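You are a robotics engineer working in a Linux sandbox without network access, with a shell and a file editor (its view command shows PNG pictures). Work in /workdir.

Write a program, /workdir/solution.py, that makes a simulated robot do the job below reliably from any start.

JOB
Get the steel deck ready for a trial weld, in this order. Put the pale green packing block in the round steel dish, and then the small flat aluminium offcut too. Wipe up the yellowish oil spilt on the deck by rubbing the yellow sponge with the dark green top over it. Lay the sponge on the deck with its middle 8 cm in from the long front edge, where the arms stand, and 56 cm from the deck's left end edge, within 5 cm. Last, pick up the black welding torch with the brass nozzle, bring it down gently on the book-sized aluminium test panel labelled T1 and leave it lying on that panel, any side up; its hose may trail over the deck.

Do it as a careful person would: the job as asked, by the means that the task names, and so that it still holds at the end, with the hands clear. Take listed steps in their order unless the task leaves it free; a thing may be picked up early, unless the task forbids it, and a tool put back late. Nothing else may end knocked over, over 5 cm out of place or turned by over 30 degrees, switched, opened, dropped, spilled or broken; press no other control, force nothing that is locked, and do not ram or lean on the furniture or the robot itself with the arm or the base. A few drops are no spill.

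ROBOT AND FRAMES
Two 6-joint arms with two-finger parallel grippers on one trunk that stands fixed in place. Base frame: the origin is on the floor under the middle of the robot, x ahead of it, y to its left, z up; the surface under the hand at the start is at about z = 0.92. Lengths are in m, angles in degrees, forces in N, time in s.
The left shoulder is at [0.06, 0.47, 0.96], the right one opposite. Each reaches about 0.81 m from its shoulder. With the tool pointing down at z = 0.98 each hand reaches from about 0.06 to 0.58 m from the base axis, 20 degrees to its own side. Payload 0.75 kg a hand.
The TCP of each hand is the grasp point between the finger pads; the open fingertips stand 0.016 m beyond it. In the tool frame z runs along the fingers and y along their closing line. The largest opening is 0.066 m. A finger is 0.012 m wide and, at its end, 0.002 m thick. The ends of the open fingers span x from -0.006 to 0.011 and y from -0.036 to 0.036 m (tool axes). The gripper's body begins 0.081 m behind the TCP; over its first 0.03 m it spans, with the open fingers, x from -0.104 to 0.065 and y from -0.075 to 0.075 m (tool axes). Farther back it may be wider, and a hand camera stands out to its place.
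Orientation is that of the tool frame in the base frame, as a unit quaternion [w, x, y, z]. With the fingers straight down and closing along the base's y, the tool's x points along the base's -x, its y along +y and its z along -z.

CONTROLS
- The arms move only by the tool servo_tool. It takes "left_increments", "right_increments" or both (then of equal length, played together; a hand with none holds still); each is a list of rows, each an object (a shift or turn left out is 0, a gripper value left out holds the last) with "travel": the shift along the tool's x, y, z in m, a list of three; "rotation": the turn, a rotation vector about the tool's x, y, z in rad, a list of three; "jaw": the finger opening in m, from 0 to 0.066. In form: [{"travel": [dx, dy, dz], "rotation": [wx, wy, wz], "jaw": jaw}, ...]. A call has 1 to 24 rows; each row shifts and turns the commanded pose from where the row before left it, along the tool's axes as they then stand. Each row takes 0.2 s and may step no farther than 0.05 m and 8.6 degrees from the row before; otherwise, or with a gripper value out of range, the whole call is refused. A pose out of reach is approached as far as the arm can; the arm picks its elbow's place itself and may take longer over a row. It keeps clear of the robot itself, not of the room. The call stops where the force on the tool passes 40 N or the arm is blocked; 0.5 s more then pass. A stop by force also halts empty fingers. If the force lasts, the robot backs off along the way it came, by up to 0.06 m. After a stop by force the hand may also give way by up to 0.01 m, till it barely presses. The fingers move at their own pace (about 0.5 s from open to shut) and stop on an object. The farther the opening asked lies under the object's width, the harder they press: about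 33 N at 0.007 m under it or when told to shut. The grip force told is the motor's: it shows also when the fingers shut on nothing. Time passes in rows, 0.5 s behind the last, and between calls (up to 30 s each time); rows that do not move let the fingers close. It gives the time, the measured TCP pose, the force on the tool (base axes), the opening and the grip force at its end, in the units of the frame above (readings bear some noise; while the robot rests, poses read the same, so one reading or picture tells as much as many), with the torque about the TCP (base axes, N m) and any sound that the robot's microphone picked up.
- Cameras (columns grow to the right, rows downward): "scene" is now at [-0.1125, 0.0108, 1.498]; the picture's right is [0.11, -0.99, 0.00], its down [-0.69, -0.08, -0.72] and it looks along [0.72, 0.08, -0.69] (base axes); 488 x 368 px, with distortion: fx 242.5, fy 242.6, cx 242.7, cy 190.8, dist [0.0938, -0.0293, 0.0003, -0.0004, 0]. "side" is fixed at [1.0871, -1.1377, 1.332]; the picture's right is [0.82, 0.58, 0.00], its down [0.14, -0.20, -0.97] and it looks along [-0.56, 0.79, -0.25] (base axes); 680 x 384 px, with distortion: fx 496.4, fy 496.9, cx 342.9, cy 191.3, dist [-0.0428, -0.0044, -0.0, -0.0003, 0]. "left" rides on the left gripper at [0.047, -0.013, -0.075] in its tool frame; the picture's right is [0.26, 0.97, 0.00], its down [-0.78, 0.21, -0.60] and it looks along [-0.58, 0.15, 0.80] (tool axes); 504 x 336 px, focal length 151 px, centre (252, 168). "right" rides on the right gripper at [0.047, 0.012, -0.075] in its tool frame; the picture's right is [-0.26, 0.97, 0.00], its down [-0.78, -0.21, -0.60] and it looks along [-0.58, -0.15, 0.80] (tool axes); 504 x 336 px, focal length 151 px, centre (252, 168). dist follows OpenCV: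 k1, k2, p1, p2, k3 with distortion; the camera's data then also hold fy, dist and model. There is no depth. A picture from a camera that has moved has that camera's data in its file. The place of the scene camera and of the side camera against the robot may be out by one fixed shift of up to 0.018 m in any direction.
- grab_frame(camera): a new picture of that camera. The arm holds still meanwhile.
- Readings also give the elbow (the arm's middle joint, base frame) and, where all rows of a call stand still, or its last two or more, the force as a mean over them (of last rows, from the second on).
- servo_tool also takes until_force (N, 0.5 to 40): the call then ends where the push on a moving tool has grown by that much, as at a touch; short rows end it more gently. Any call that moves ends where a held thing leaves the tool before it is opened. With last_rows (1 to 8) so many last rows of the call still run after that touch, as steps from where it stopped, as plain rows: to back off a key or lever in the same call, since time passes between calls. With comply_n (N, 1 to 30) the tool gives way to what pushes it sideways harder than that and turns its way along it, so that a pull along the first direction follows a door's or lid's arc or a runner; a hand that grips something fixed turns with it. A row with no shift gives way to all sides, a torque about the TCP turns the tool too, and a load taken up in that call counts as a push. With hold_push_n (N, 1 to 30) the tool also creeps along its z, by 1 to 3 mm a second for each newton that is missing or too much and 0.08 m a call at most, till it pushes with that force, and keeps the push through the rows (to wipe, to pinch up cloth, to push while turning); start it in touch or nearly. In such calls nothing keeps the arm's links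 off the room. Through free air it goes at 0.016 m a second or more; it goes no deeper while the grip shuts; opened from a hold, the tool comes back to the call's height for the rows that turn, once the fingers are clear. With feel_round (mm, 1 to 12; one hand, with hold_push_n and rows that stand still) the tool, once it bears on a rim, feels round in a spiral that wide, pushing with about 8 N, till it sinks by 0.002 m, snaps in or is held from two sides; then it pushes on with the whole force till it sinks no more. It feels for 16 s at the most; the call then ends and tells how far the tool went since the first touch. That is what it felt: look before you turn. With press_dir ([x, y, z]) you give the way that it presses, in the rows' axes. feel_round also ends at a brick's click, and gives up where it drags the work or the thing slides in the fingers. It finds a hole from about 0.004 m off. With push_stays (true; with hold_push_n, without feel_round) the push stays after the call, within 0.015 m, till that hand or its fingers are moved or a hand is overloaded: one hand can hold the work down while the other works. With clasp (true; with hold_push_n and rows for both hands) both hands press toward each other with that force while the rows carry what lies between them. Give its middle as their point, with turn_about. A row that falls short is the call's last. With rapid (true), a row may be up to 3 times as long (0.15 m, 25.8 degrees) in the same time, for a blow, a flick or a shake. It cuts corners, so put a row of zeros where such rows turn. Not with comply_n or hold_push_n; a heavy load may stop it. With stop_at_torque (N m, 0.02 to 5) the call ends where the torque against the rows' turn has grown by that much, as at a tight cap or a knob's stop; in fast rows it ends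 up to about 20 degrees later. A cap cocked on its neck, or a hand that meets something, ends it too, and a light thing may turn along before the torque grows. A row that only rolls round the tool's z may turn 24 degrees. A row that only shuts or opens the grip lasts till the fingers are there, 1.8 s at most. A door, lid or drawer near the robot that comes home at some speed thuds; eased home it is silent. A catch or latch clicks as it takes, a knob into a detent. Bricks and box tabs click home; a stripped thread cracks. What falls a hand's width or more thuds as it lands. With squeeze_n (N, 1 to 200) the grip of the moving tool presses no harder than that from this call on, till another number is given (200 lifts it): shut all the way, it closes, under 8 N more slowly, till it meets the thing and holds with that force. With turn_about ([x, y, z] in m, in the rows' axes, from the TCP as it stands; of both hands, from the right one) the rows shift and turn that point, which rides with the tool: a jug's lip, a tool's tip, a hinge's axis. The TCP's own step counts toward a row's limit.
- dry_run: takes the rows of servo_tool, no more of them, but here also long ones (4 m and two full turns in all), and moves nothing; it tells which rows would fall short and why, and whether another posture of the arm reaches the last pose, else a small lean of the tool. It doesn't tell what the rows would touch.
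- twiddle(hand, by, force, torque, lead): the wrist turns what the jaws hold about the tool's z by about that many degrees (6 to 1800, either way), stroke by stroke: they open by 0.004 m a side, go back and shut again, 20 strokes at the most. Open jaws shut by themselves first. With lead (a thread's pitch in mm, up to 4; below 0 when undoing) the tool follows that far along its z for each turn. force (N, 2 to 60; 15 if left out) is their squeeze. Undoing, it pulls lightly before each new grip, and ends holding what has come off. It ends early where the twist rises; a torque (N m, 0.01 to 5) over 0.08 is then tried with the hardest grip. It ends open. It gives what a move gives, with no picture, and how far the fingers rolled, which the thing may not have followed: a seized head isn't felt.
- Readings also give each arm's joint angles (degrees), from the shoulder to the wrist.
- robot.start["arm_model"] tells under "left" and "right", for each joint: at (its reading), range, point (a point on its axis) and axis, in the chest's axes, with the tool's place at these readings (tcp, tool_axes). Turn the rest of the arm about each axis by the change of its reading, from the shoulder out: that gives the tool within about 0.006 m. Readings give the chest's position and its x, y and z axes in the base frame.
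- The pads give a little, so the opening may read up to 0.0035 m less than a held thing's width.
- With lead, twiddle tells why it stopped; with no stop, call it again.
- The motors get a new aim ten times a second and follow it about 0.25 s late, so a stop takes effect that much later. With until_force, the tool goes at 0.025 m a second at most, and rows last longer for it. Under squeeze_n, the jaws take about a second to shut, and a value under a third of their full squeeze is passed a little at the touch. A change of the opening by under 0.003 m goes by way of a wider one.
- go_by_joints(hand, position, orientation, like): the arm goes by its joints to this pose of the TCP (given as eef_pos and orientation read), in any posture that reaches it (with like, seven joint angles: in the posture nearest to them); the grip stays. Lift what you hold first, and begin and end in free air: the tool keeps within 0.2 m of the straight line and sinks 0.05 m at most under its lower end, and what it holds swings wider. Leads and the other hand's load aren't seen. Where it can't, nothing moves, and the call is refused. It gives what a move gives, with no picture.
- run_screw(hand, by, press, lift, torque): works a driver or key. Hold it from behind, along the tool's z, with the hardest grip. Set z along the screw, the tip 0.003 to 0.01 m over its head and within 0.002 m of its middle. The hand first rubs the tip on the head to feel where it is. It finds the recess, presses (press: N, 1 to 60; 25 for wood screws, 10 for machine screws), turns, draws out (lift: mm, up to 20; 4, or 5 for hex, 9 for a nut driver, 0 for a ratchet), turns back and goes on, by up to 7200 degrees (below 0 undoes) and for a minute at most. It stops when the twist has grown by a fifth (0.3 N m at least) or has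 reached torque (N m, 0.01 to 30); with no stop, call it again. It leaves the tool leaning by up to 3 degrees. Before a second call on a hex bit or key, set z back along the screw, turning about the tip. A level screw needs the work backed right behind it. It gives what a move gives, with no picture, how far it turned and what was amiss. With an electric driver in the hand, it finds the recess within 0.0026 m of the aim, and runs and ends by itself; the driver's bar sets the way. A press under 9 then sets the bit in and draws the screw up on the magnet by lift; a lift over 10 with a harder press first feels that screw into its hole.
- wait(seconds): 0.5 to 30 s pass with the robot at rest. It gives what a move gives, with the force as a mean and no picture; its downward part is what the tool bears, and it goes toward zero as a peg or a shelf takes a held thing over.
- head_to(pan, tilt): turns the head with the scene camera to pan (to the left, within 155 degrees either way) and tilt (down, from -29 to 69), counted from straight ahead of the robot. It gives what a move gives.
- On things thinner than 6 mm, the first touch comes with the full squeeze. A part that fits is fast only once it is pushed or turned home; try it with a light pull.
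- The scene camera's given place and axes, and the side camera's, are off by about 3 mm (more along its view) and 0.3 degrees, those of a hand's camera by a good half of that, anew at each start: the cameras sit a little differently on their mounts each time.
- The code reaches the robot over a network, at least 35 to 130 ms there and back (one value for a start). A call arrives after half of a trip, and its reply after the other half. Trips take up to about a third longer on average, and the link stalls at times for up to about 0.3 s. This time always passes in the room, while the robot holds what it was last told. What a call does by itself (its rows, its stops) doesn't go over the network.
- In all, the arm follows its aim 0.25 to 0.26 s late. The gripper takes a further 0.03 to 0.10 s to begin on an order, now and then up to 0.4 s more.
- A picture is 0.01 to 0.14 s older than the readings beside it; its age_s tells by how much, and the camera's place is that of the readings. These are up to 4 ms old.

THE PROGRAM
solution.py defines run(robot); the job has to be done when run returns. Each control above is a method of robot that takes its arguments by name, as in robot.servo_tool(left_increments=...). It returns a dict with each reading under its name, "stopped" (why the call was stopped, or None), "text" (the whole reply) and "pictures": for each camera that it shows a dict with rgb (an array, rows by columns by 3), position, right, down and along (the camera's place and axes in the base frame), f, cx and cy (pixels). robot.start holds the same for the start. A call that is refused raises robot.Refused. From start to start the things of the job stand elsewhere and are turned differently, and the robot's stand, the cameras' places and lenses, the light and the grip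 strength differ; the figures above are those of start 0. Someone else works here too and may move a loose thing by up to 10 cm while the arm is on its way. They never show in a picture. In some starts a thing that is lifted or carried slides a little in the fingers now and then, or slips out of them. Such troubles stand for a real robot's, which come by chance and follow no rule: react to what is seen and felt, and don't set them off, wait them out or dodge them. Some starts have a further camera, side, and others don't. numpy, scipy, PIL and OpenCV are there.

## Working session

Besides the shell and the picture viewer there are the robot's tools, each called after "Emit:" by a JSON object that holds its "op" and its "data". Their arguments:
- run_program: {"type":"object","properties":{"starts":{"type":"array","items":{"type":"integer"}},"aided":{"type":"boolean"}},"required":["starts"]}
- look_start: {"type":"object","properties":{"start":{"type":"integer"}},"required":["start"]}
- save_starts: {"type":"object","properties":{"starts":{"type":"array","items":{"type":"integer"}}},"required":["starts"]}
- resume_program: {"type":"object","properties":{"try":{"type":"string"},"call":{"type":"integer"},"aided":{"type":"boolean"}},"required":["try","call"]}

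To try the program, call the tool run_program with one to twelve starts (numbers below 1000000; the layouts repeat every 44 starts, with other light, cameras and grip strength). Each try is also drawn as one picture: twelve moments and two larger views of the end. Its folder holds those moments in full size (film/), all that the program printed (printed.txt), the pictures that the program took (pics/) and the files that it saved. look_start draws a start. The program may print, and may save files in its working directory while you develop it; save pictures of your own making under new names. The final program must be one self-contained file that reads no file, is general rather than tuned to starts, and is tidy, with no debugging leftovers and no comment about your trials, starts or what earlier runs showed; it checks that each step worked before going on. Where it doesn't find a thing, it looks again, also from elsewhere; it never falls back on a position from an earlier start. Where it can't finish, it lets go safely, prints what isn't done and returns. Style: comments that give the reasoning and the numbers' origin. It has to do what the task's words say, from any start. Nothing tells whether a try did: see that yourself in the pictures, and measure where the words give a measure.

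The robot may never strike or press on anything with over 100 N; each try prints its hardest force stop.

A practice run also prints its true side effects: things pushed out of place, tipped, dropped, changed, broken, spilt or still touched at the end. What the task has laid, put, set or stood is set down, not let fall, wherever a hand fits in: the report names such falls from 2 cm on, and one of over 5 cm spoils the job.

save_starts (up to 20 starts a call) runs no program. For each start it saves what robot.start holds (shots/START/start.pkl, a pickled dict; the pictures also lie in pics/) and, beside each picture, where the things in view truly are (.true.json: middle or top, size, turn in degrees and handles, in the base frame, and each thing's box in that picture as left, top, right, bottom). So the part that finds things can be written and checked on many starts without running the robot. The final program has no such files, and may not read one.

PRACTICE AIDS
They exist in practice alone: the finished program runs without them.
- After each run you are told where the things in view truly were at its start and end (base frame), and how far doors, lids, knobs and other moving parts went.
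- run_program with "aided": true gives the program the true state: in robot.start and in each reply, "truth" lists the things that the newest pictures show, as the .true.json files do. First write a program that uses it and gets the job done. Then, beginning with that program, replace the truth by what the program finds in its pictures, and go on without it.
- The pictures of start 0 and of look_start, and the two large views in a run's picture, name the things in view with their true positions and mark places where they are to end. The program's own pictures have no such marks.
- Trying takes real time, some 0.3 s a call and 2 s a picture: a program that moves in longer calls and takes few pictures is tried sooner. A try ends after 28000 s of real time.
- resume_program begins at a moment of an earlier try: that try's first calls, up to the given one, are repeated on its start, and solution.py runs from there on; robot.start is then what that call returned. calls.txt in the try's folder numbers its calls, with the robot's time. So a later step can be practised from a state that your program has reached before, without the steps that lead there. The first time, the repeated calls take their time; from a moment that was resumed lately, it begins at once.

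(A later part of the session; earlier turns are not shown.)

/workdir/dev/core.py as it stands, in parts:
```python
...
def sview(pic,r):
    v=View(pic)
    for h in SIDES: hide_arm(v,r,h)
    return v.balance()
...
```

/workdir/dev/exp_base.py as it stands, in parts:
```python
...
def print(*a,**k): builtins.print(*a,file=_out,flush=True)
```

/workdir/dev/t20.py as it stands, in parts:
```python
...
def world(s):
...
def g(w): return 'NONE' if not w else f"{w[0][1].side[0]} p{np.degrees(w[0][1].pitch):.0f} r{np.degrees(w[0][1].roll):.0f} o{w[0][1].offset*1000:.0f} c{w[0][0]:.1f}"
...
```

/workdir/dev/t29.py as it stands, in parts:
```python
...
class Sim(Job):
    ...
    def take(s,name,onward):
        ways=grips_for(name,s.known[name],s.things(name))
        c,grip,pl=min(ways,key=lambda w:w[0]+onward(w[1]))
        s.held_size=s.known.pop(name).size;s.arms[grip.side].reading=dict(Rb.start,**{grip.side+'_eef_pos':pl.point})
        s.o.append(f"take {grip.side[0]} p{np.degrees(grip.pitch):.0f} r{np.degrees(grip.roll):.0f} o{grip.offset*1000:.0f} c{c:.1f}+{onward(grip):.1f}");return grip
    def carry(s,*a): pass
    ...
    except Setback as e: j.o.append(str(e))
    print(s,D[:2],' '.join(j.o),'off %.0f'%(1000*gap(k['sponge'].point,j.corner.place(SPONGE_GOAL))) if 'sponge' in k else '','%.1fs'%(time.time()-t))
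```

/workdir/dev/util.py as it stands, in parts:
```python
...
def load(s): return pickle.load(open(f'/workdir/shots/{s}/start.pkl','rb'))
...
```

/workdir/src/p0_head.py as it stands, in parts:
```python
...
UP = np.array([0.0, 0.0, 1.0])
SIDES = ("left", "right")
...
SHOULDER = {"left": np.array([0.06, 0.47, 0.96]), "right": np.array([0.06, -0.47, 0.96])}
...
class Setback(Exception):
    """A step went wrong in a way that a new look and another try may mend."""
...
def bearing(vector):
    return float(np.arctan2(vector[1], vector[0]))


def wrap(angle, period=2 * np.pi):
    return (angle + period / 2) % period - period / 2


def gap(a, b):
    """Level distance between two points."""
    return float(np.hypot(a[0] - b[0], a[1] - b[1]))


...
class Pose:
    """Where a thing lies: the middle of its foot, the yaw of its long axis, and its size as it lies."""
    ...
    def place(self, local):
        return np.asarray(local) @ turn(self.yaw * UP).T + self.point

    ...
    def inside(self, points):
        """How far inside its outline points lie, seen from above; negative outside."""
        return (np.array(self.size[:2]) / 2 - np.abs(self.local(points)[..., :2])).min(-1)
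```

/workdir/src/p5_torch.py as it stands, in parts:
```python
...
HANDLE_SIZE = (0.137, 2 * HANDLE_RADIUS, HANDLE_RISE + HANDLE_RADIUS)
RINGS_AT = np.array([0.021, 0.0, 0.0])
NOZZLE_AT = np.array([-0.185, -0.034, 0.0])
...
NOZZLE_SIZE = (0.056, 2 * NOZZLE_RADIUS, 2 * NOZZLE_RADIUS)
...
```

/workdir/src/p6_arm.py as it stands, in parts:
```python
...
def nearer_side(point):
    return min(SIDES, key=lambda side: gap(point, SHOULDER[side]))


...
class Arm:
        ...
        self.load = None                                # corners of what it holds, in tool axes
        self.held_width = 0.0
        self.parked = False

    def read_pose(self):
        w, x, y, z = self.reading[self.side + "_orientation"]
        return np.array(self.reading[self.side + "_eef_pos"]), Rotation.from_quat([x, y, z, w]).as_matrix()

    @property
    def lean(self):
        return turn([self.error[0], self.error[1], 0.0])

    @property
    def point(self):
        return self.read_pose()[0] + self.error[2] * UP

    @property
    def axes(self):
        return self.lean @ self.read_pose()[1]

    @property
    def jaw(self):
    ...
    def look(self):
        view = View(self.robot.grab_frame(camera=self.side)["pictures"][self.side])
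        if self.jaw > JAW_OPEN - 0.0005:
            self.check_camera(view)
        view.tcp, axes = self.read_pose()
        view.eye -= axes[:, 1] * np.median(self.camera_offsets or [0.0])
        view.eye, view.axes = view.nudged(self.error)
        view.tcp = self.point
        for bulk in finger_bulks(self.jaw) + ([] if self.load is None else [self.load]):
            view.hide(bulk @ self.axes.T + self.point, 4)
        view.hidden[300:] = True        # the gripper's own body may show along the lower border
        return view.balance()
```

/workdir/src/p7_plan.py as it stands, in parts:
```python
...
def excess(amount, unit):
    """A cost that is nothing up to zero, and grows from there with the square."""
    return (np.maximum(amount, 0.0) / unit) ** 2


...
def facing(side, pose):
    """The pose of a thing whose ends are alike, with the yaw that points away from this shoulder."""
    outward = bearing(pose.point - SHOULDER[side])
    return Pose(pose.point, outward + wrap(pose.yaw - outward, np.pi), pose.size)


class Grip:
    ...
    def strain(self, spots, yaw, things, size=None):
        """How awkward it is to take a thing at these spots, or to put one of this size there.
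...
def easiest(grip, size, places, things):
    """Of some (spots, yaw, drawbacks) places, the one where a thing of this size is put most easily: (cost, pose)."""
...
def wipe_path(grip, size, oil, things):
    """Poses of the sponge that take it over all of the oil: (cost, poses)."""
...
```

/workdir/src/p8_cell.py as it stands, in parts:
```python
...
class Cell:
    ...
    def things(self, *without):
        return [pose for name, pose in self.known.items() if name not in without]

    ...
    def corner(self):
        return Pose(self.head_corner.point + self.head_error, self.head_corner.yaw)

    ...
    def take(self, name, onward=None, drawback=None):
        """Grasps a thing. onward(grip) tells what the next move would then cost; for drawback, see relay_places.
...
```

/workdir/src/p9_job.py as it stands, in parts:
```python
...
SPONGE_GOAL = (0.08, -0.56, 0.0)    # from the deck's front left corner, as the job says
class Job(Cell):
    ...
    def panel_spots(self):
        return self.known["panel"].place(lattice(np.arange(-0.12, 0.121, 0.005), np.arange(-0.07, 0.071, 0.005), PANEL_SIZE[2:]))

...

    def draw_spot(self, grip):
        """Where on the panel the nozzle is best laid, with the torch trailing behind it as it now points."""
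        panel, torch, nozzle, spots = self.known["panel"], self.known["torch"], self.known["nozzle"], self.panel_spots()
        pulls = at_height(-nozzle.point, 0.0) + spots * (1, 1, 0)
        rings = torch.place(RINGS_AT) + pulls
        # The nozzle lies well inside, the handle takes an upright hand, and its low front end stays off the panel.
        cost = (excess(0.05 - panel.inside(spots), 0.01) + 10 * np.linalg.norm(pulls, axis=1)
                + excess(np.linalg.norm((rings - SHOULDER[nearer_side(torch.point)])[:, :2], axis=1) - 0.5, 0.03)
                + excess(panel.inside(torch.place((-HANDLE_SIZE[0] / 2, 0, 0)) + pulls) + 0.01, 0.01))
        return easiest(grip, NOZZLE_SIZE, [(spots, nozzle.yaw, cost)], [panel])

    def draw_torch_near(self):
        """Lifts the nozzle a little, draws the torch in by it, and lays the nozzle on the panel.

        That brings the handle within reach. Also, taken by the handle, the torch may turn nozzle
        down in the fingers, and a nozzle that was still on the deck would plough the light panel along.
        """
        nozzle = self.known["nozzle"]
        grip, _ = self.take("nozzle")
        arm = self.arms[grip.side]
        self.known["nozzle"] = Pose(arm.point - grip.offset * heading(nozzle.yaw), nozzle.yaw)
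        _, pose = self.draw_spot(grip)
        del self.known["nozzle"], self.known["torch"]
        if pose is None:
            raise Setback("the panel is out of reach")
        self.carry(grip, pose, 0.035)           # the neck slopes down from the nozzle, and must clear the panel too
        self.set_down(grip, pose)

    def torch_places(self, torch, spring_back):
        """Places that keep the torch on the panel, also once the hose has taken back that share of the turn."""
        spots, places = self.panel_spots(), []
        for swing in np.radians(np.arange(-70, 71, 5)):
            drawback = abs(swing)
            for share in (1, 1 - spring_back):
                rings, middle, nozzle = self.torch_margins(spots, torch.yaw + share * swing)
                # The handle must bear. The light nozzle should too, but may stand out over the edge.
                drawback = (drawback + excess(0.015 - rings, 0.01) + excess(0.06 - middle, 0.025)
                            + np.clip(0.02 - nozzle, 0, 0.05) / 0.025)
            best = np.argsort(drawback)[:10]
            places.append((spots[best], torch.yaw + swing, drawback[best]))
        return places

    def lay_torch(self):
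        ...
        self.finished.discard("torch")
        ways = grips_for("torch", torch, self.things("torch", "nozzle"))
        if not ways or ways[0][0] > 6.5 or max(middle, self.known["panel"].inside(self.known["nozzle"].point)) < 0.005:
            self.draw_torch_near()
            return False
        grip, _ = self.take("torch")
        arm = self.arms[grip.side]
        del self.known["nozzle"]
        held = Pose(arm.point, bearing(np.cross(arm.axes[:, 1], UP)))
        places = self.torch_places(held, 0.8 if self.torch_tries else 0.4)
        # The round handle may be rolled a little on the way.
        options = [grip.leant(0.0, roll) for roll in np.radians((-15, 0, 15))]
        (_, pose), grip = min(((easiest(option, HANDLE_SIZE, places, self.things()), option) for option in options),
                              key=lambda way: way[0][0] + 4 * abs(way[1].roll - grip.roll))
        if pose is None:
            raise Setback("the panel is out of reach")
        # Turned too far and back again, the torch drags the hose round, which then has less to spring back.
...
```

```bash
cd /workdir && python3 - <<'E'
p='/workdir/src/p9_job.py';s=open(p).read()
a=s.index('    def draw_spot');b=s.index('    def torch_places')
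s=s[:a]+'''    def draw_torch_near(self):
        """Lifts the nozzle a little, draws the torch in by it, and lays the nozzle on the panel.

        That brings the handle within reach. Also, taken by the handle, the torch may turn nozzle
        down in the fingers, and a nozzle that was still on the deck would plough the light panel along.
        """
        panel, torch, spots = self.known["panel"], self.known["torch"], self.panel_spots()
        pulls = (spots - self.known["nozzle"].point) * (1, 1, 0)
        rings = torch.place(RINGS_AT) + pulls - SHOULDER[nearer_side(torch.point)]
        # The nozzle is to lie well inside. The handle trails behind as it now points: there it
        # should take an upright hand, as it does up to 0.5 m from the shoulder, and stay off the panel.
        drawback = (excess(0.05 - panel.inside(spots), 0.01) + 10 * np.linalg.norm(pulls, axis=1)
                    + excess(np.hypot(rings[:, 0], rings[:, 1]) - 0.5, 0.03)
                    + excess(panel.inside(torch.place((-HANDLE_SIZE[0] / 2, 0, 0)) + pulls) + 0.01, 0.01))
        grip, _ = self.take("nozzle")
        del self.known["torch"]
        _, pose = easiest(grip, NOZZLE_SIZE, [(spots, self.arms[grip.side].yaw, drawback)], [panel])
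        if pose is None:
            raise Setback("the panel is out of reach")
        self.carry(grip, pose, 0.035)           # the neck slopes down from the nozzle, and must clear the panel too
        self.set_down(grip, pose)

'''+s[b:]
s=s.replace("held = Pose(arm.point, bearing(np.cross(arm.axes[:, 1], UP)))","held = Pose(arm.point, arm.yaw)")
open(p,'w').write(s)
p='/workdir/src/p6_arm.py';s=open(p).read()
s=s.replace('''    @property
    def jaw(self):''','''    @property
    def yaw(self):
        return bearing(np.cross(self.axes[:, 1], UP))

    @property
    def jaw(self):''')
open(p,'w').write(s)
E
cd dev; cat t20.py | head -30; cat > t45.py <<'E'
from t20 import *
import sys,time
class Rb: start=load(0)
class A:
    def __init__(s,side): s.side=side;s.point=np.zeros(3);s.yaw=0;s.jaw=.04
    def travel(s,*a): pass
    def look(s): return None
class Sim(Job):
    def survey(s,*n): pass
    def use(s,side): return s.arms[side]
    def sight(s,arm,name,*a,**k): return s.known[name]
    def close_in(s,arm,grip,yaw):
        p=s.known.pop(grip.name);s.held_size=p.size;arm.point=p.place((grip.offset*(1 if abs(wrap(yaw-p.yaw))<1 else -1),0,.02));arm.yaw=yaw;s.was=p
        if grip.name=='nozzle': s.t=s.known['torch']
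        s.o.append(f"[{grip.name[:3]} {grip.side[0]} p{np.degrees(grip.pitch):.0f}"+(f" r{np.degrees(grip.roll):.0f}" if grip.roll else '')+(f" o{grip.offset*1000:.0f}" if grip.offset<0 else '')+f" c{grip.strain(p.point,yaw,s.things())[0]:.1f}]")
    def carry(s,*a): pass
    def set_down(s,g,p):
        s.o.append(f"({p.point[0]:.2f},{p.point[1]:.2f}) c{g.strain(p.point,p.yaw,s.things(g.name),p.size)[0]:.1f}");s.known[g.name]=p
        if g.name=='nozzle':
            d=(p.point-s.was.point)*(1,1,0);s.known['torch']=Pose(s.t.point+d,s.t.yaw+.05,s.t.size);s.o.append('pull%s in%.0f'%((d[:2]*100).round().astype(int),1000*s.known['panel'].inside(p.point)))
        if g.name=='torch': s.known['nozzle']=Pose(p.place(NOZZLE_AT),p.yaw,NOZZLE_SIZE);s.torch_tries=2;s.o.append('sw%.0f'%np.degrees(wrap(p.yaw-s.was.yaw)))
    def wipe(s,g,size): s.finished.add('oil');s.o.append('WIPE%.1f'%wipe_path(g,size,s.oil,s.things())[0])
    def nudge_sponge(s):
        side=nearer_side(s.known['sponge'].point);p=facing(side,s.known['sponge']);o=bearing(p.point-SHOULDER[side]);a=np.clip(wrap(p.yaw-o),-.9,.9)
        s.known['sponge']=Pose(Pose(p.place((-.03,0,0)),p.yaw-a).place((.03,0,0)),p.yaw-a,p.size);s.o.append('SWING')
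steps=sys.argv[1]
for s in (map(int,sys.argv[2:]) if sys.argv[2:] else range(44)):
    D,k,oil=world(s);j=Sim(Rb);j.arms={h:A(h) for h in SIDES};j.known=k;j.oil=np.repeat(oil,10,0);j.head_corner=Pose(D+(-.36,.75,0),0);j.o=[]
    d=load(s);v=sview(d['pictures']['scene'],d);v.green=v.green*0;v.light=v.light*0+1;j.overview=v
    if 'd' not in steps:
        for n in('block','offcut'):k.pop(n)
    t=time.process_time()
    for c,st,a in (('d',j.put_in_dish,['block']),('d',j.put_in_dish,['offcut']),('s',j.wipe_and_lay,[]),('t',j.lay_torch,[])):
        if c not in steps: continue
        try:
            for i in range(5):
                if st(*a): break
            else: j.o.append('FAIL')
        except Setback as e: j.o.append('!!!'+str(e))
    print(s,' '.join(j.o),'off %.0f'%(1000*gap(k['sponge'].point,j.corner.place(SPONGE_GOAL))) if 's' in steps and 'sponge' in k else '','%.0fs'%(time.process_time()-t),flush=True)
E
(python3 t45.py t > /tmp/t.txt 2>&1 &); python3 t45.py d 16 0 8 2 2>&1 | tail; cat /tmp/t.txt
```

```text
from core import *
import time
R=np.radians
def world(s):
    T=truth(s);D=np.array(T['steel deck']['top']);k={}
    f=lambda n,size,z:Pose(at_height(T[n]['centre'],z),R(T[n]['yaw']),size)
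    k['panel']=f('aluminium test panel',PANEL_SIZE,DECK_Z);k['block']=f('packing block',BLOCK_SIZE,PANEL_Z);k['offcut']=f('aluminium offcut',OFFCUT_SIZE,PANEL_Z)
    k['dish']=Pose(at_height(T['steel parts dish']['centre'],DECK_Z))
    c=np.array(T['sponge']['corners']);d=c[1]-c[0];e=c[2]-c[1]
    if np.linalg.norm(d[:2])<np.linalg.norm(e[:2]): d=e
    k['sponge']=Pose(at_height(T['sponge']['centre'],DECK_Z),bearing(d),SPONGE_SIZE)
    k['torch']=Pose(D+(.142,-.171,0),R(-44),HANDLE_SIZE);k['nozzle']=Pose(D+(-.03,-.052,0),0,NOZZLE_SIZE)
    oil=np.array([D+(-.135,.18,0)+heading(a)*(.038,.047,0) for a in np.arange(12)*np.pi/6])
    return D,k,oil
def g(w): return 'NONE' if not w else f"{w[0][1].side[0]} p{np.degrees(w[0][1].pitch):.0f} r{np.degrees(w[0][1].roll):.0f} o{w[0][1].offset*1000:.0f} c{w[0][0]:.1f}"
if __name__=='__main__':
  for s in range(44):
    D,k,oil=world(s);o=[]
    for n in('block','offcut','sponge','nozzle'):
        t=time.time();w=grips_for(n,k[n],[p for m,p in k.items() if m!=n]);o.append(g(w))
    th=[k['dish'],k['panel']]
    wp=[(round(wipe_path(Grip('sponge',h,R(p)),SPONGE_SIZE,oil,th)[0],1),h[0],p) for h in SIDES for p in(15,25,35)]
    print(s,D[:2],'|'.join(o),'wipe',min(wp),'gap %.0f %.0f'%(-1000*k['panel'].inside(oil).max(),1000*(min(gap(p,k['dish'].point) for p in oil)-.075)),'pan',round(np.degrees(wrap(k['panel'].yaw-R(-34),np.pi))),k['panel'].point[:2])
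16 [blo r p25 c1.0] (0.33,0.06) c1.3 [blo l p5 c0.2] (0.44,0.28) c0.0 [off r p20 c0.9] (0.32,0.03) c0.6 [off l p5 c0.4] (0.42,0.23) c0.1  5s
0 [blo r p5 c0.1] (0.27,-0.00) c0.2 [blo l p10 c0.2] (0.35,0.24) c0.2 [off r p5 c0.2] (0.26,-0.00) c0.1 [off l p5 c0.2] (0.32,0.21) c0.1  9s
8 [blo r p20 c0.8] (0.27,0.06) c0.9 [blo l p0 c0.0] (0.29,0.29) c0.0 [off r p15 c0.4] (0.26,0.04) c0.5 [off l p0 c0.0] (0.32,0.32) c0.0  9s
2 [blo r p35 c2.3] (0.37,0.08) c2.3 [off r p35 c2.2] (0.33,0.10) c3.0  6s
0 [noz r p20 c0.8] (0.37,-0.25) c0.7 pull[-17  -5] in65 [tor r p5 c0.3] (0.41,-0.34) c0.8 sw-50  0s
1 [noz r p20 c0.8] (0.36,-0.21) c0.7 pull[-18  -1] in50 [tor r p5 c0.3] (0.37,-0.28) c0.9 sw-45  0s
2 [noz r p20 c0.6] (0.42,-0.33) c0.6 pull[-17   2] in45 [tor r p15 c0.9] (0.50,-0.51) c0.7 sw-25  0s
3 [noz r p20 c0.6] (0.38,-0.35) c0.6 pull[-21   0] in70 [tor r p5 c0.2] (0.43,-0.37) c0.1 sw35  0s
4 [noz r p5 c0.1] (0.38,-0.35) c0.1 pull[-16   0] in55 [tor r p5 c0.2] (0.39,-0.44) c0.6 sw-50  0s
5 [noz r p15 c0.4] (0.38,-0.28) c0.4 pull[-16  -3] in70 [tor r p5 c0.3] (0.43,-0.38) c0.5 sw-30  0s
6 [noz r p20 c0.8] (0.37,-0.24) c0.7 pull[-17  -4] in75 [tor r p10 c0.3] (0.40,-0.35) c0.8 sw-40  0s
7 [noz r p20 c0.8] (0.37,-0.25) c0.7 pull[-17  -5] in50 [tor r p5 c0.3] (0.46,-0.41) c0.3 sw-15  0s
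8 [noz r p40 c2.9] (0.31,-0.14) c2.6 pull[-23  -4] in50 [tor r p0 c0.3] (0.35,-0.26) c0.5 sw-15  0s
9 [noz r p40 c2.9] (0.35,-0.18) c2.5 pull[-19  -8] in65 [tor r p10 c0.4] (0.37,-0.25) c1.3 sw-55  0s
10 [noz r p10 c0.2] (0.38,-0.33) c0.2 pull[-16  -3] in50 [tor r p5 c0.2] (0.35,-0.51) c0.7 sw-70  0s
11 [noz r p20 c0.8] (0.36,-0.26) c0.7 pull[-18  -6] in50 [tor r p5 c0.2] (0.38,-0.27) c0.4 sw0  0s
12 [noz r p25 c1.3] (0.37,-0.26) c1.0 pull[-22  -1] in50 [tor r p5 c0.3] (0.48,-0.24) c0.2 sw25  0s
13 [noz r p40 c3.0] (0.36,-0.22) c2.5 pull[-23  -7] in65 [tor r p5 c0.3] (0.44,-0.29) c0.4 sw-10  0s
14 [noz r p10 c0.2] (0.38,-0.32) c0.2 pull[-16  -2] in55 [tor r p5 c0.2] (0.36,-0.42) c0.9 sw-65  0s
15 [noz r p20 c0.8] (0.37,-0.24) c0.7 pull[-17  -4] in70 [tor r p5 c0.3] (0.41,-0.33) c0.6 sw-30  0s
16 [noz r p40 c3.0] (0.37,-0.20) c2.5 pull[-22  -5] in45 [tor r p15 c0.6] (0.45,-0.23) c1.4 sw-50  0s
17 [noz r p5 c0.1] (0.38,-0.35) c0.1 pull[-16   0] in70 [tor r p5 c0.2] (0.43,-0.40) c0.5 sw-35  0s
18 [noz r p5 c0.1] (0.38,-0.35) c0.1 pull[-16   0] in65 [tor r p5 c0.2] (0.43,-0.46) c0.3 sw-20  0s
19 [noz r p15 c0.4] (0.37,-0.28) c0.4 pull[-17  -3] in60 [tor r p5 c0.3] (0.43,-0.40) c0.5 sw-35  0s
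20 [noz r p10 c0.2] (0.38,-0.31) c0.2 pull[-16  -1] in60 [tor r p5 c0.2] (0.37,-0.43) c0.8 sw-60  0s
21 [noz r p20 c0.8] (0.36,-0.21) c0.7 pull[-18  -1] in50 [tor r p10 c0.4] (0.43,-0.19) c0.3 sw40  0s
22 [noz r p10 c0.2] (0.38,-0.33) c0.2 pull[-16  -3] in55 [tor r p5 c0.2] (0.40,-0.38) c0.3 sw0  0s
23 [noz r p10 c0.2] (0.37,-0.38) c0.2 pull[-17  -8] in50 [tor r p5 c0.1] (0.42,-0.47) c0.2 sw0  0s
24 [noz r p10 c0.2] (0.35,-0.30) c0.2 pull[-19   0] in50 [tor r p0 c0.1] (0.37,-0.47) c0.3 sw-30  0s
25 [noz r p10 c0.2] (0.37,-0.31) c0.2 pull[-17  -1] in50 [tor r p5 c0.2] (0.40,-0.36) c0.6 sw-30  0s
26 [noz r p20 c0.8] (0.36,-0.22) c0.7 pull[-18  -2] in50 [tor r p10 c0.3] (0.36,-0.33) c1.0 sw-50  0s
27 [noz r p5 c0.1] (0.37,-0.40) c0.0 pull[-17  -5] in50 [tor r p5 c0.1] (0.40,-0.43) c0.2 sw-5  0s
28 [noz r p20 c0.8] (0.37,-0.24) c0.7 pull[-17  -4] in50 [tor r p5 c0.3] (0.42,-0.26) c0.4 sw0  0s
29 [noz r p10 c0.2] (0.38,-0.32) c0.2 pull[-16  -1] in50 [tor r p5 c0.2] (0.40,-0.36) c0.3 sw0  0s
30 [noz r p5 c0.1] (0.38,-0.35) c0.1 pull[-16   0] in60 [tor r p5 c0.2] (0.45,-0.51) c0.3 sw-25  0s
31 [noz r p15 c0.4] (0.37,-0.26) c0.4 pull[-17  -1] in50 [tor r p5 c0.3] (0.42,-0.27) c0.3 sw15  0s
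32 [noz r p10 c0.2] (0.38,-0.31) c0.2 pull[-16  -1] in75 [tor r p5 c0.2] (0.42,-0.37) c0.6 sw-40  0s
33 [noz r p20 c0.8] (0.32,-0.18) c0.7 pull[-22   2] in50 [tor r p0 c0.2] (0.33,-0.30) c0.8 sw-40  0s
34 [noz r p20 c0.8] (0.37,-0.29) c0.7 pull[-17  -9] in50 [tor r p5 c0.2] (0.41,-0.36) c0.3 sw0  0s
35 [noz r p20 c0.8] (0.37,-0.25) c0.7 pull[-17  -4] in60 [tor r p10 c0.3] (0.41,-0.26) c0.7 sw-15  0s
36 [noz r p5 c0.1] (0.34,-0.40) c0.0 pull[-20  -5] in50 [tor r p0 c0.1] (0.37,-0.58) c0.1 sw-25  0s
37 [noz r p40 c3.0] (0.36,-0.23) c2.5 pull[-23  -8] in50 [tor r p5 c0.3] (0.40,-0.34) c1.0 sw-60  0s
38 [noz r p20 c0.8] (0.37,-0.28) c0.7 pull[-17  -7] in50 [tor r p5 c0.3] (0.42,-0.34) c0.3 sw0  0s
39 [noz r p20 c0.8] (0.39,-0.31) c0.6 pull[-20  -1] in50 [tor r p15 c0.5] (0.48,-0.47) c0.7 sw-20  0s
40 [noz r p10 c0.2] (0.38,-0.32) c0.2 pull[-16  -1] in65 [tor r p5 c0.2] (0.42,-0.37) c0.5 sw-25  0s
41 [noz r p20 c0.8] (0.37,-0.24) c0.7 pull[-17  -4] in50 [tor r p5 c0.3] (0.42,-0.19) c0.1 sw70  0s
42 [noz r p20 c0.8] (0.36,-0.27) c0.7 pull[-18  -7] in50 [tor r p5 c0.2] (0.41,-0.34) c0.3 sw0  0s
43 [noz r p10 c0.2] (0.36,-0.22) c0.2 pull[-18   8] in50 [tor r p10 c0.3] (0.42,-0.24) c0.5 sw0  0s
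```

```bash
cd /workdir; ls; ls dev; wc -l src/*; cat dev/build.sh
```

```text
__pycache__
dev
mont.py
pics
runs
shots
solution.py
src
src_bak1
src_bak2
start0
tab.py
v
build.sh
core.py
e10.py
e11.py
e2.py
e3.py
e4.py
e5.py
e6.py
e7.py
ed.py
exp_base.py
finger.py
gt.py
lm.py
ls.py
mm.py
o.sh
spy.py
t1.py
t10.py
t11.py
t12.py
t13.py
t14.py
t15.py
t16.py
t17.py
t18.py
t19.py
t2.py
t20.py
t21.py
t22.py
t23.py
t24.py
t25.py
t26.py
t27.py
t28.py
t29.py
t3.py
t30.py
t31.py
t32.py
t32old.py
t33.py
t34.py
t35.py
t36.py
t37.py
t38.py
t4.py
t40.py
t41.py
t42.py
t43.py
t44.py
t45.py
t5.py
t6.py
t7.py
t8.py
t9.py
util.py
  111 src/p0_head.py
  138 src/p1_view.py
  142 src/p2_solid.py
  104 src/p3_edges.py
   47 src/p4_deck.py
   71 src/p5_torch.py
  264 src/p6_arm.py
  162 src/p7_plan.py
  284 src/p8_cell.py
  310 src/p9_job.py
 1633 total
#!/bin/bash
cd /workdir
if [ "$1" = final ]; then cat src/p*.py > solution.py
elif [ -n "$1" ]; then cat src/p*.py dev/$1 dev/spy.py > solution.py
else cat src/p*.py dev/spy.py > solution.py; fi
python3 -m py_compile solution.py; wc -l solution.py; date
```

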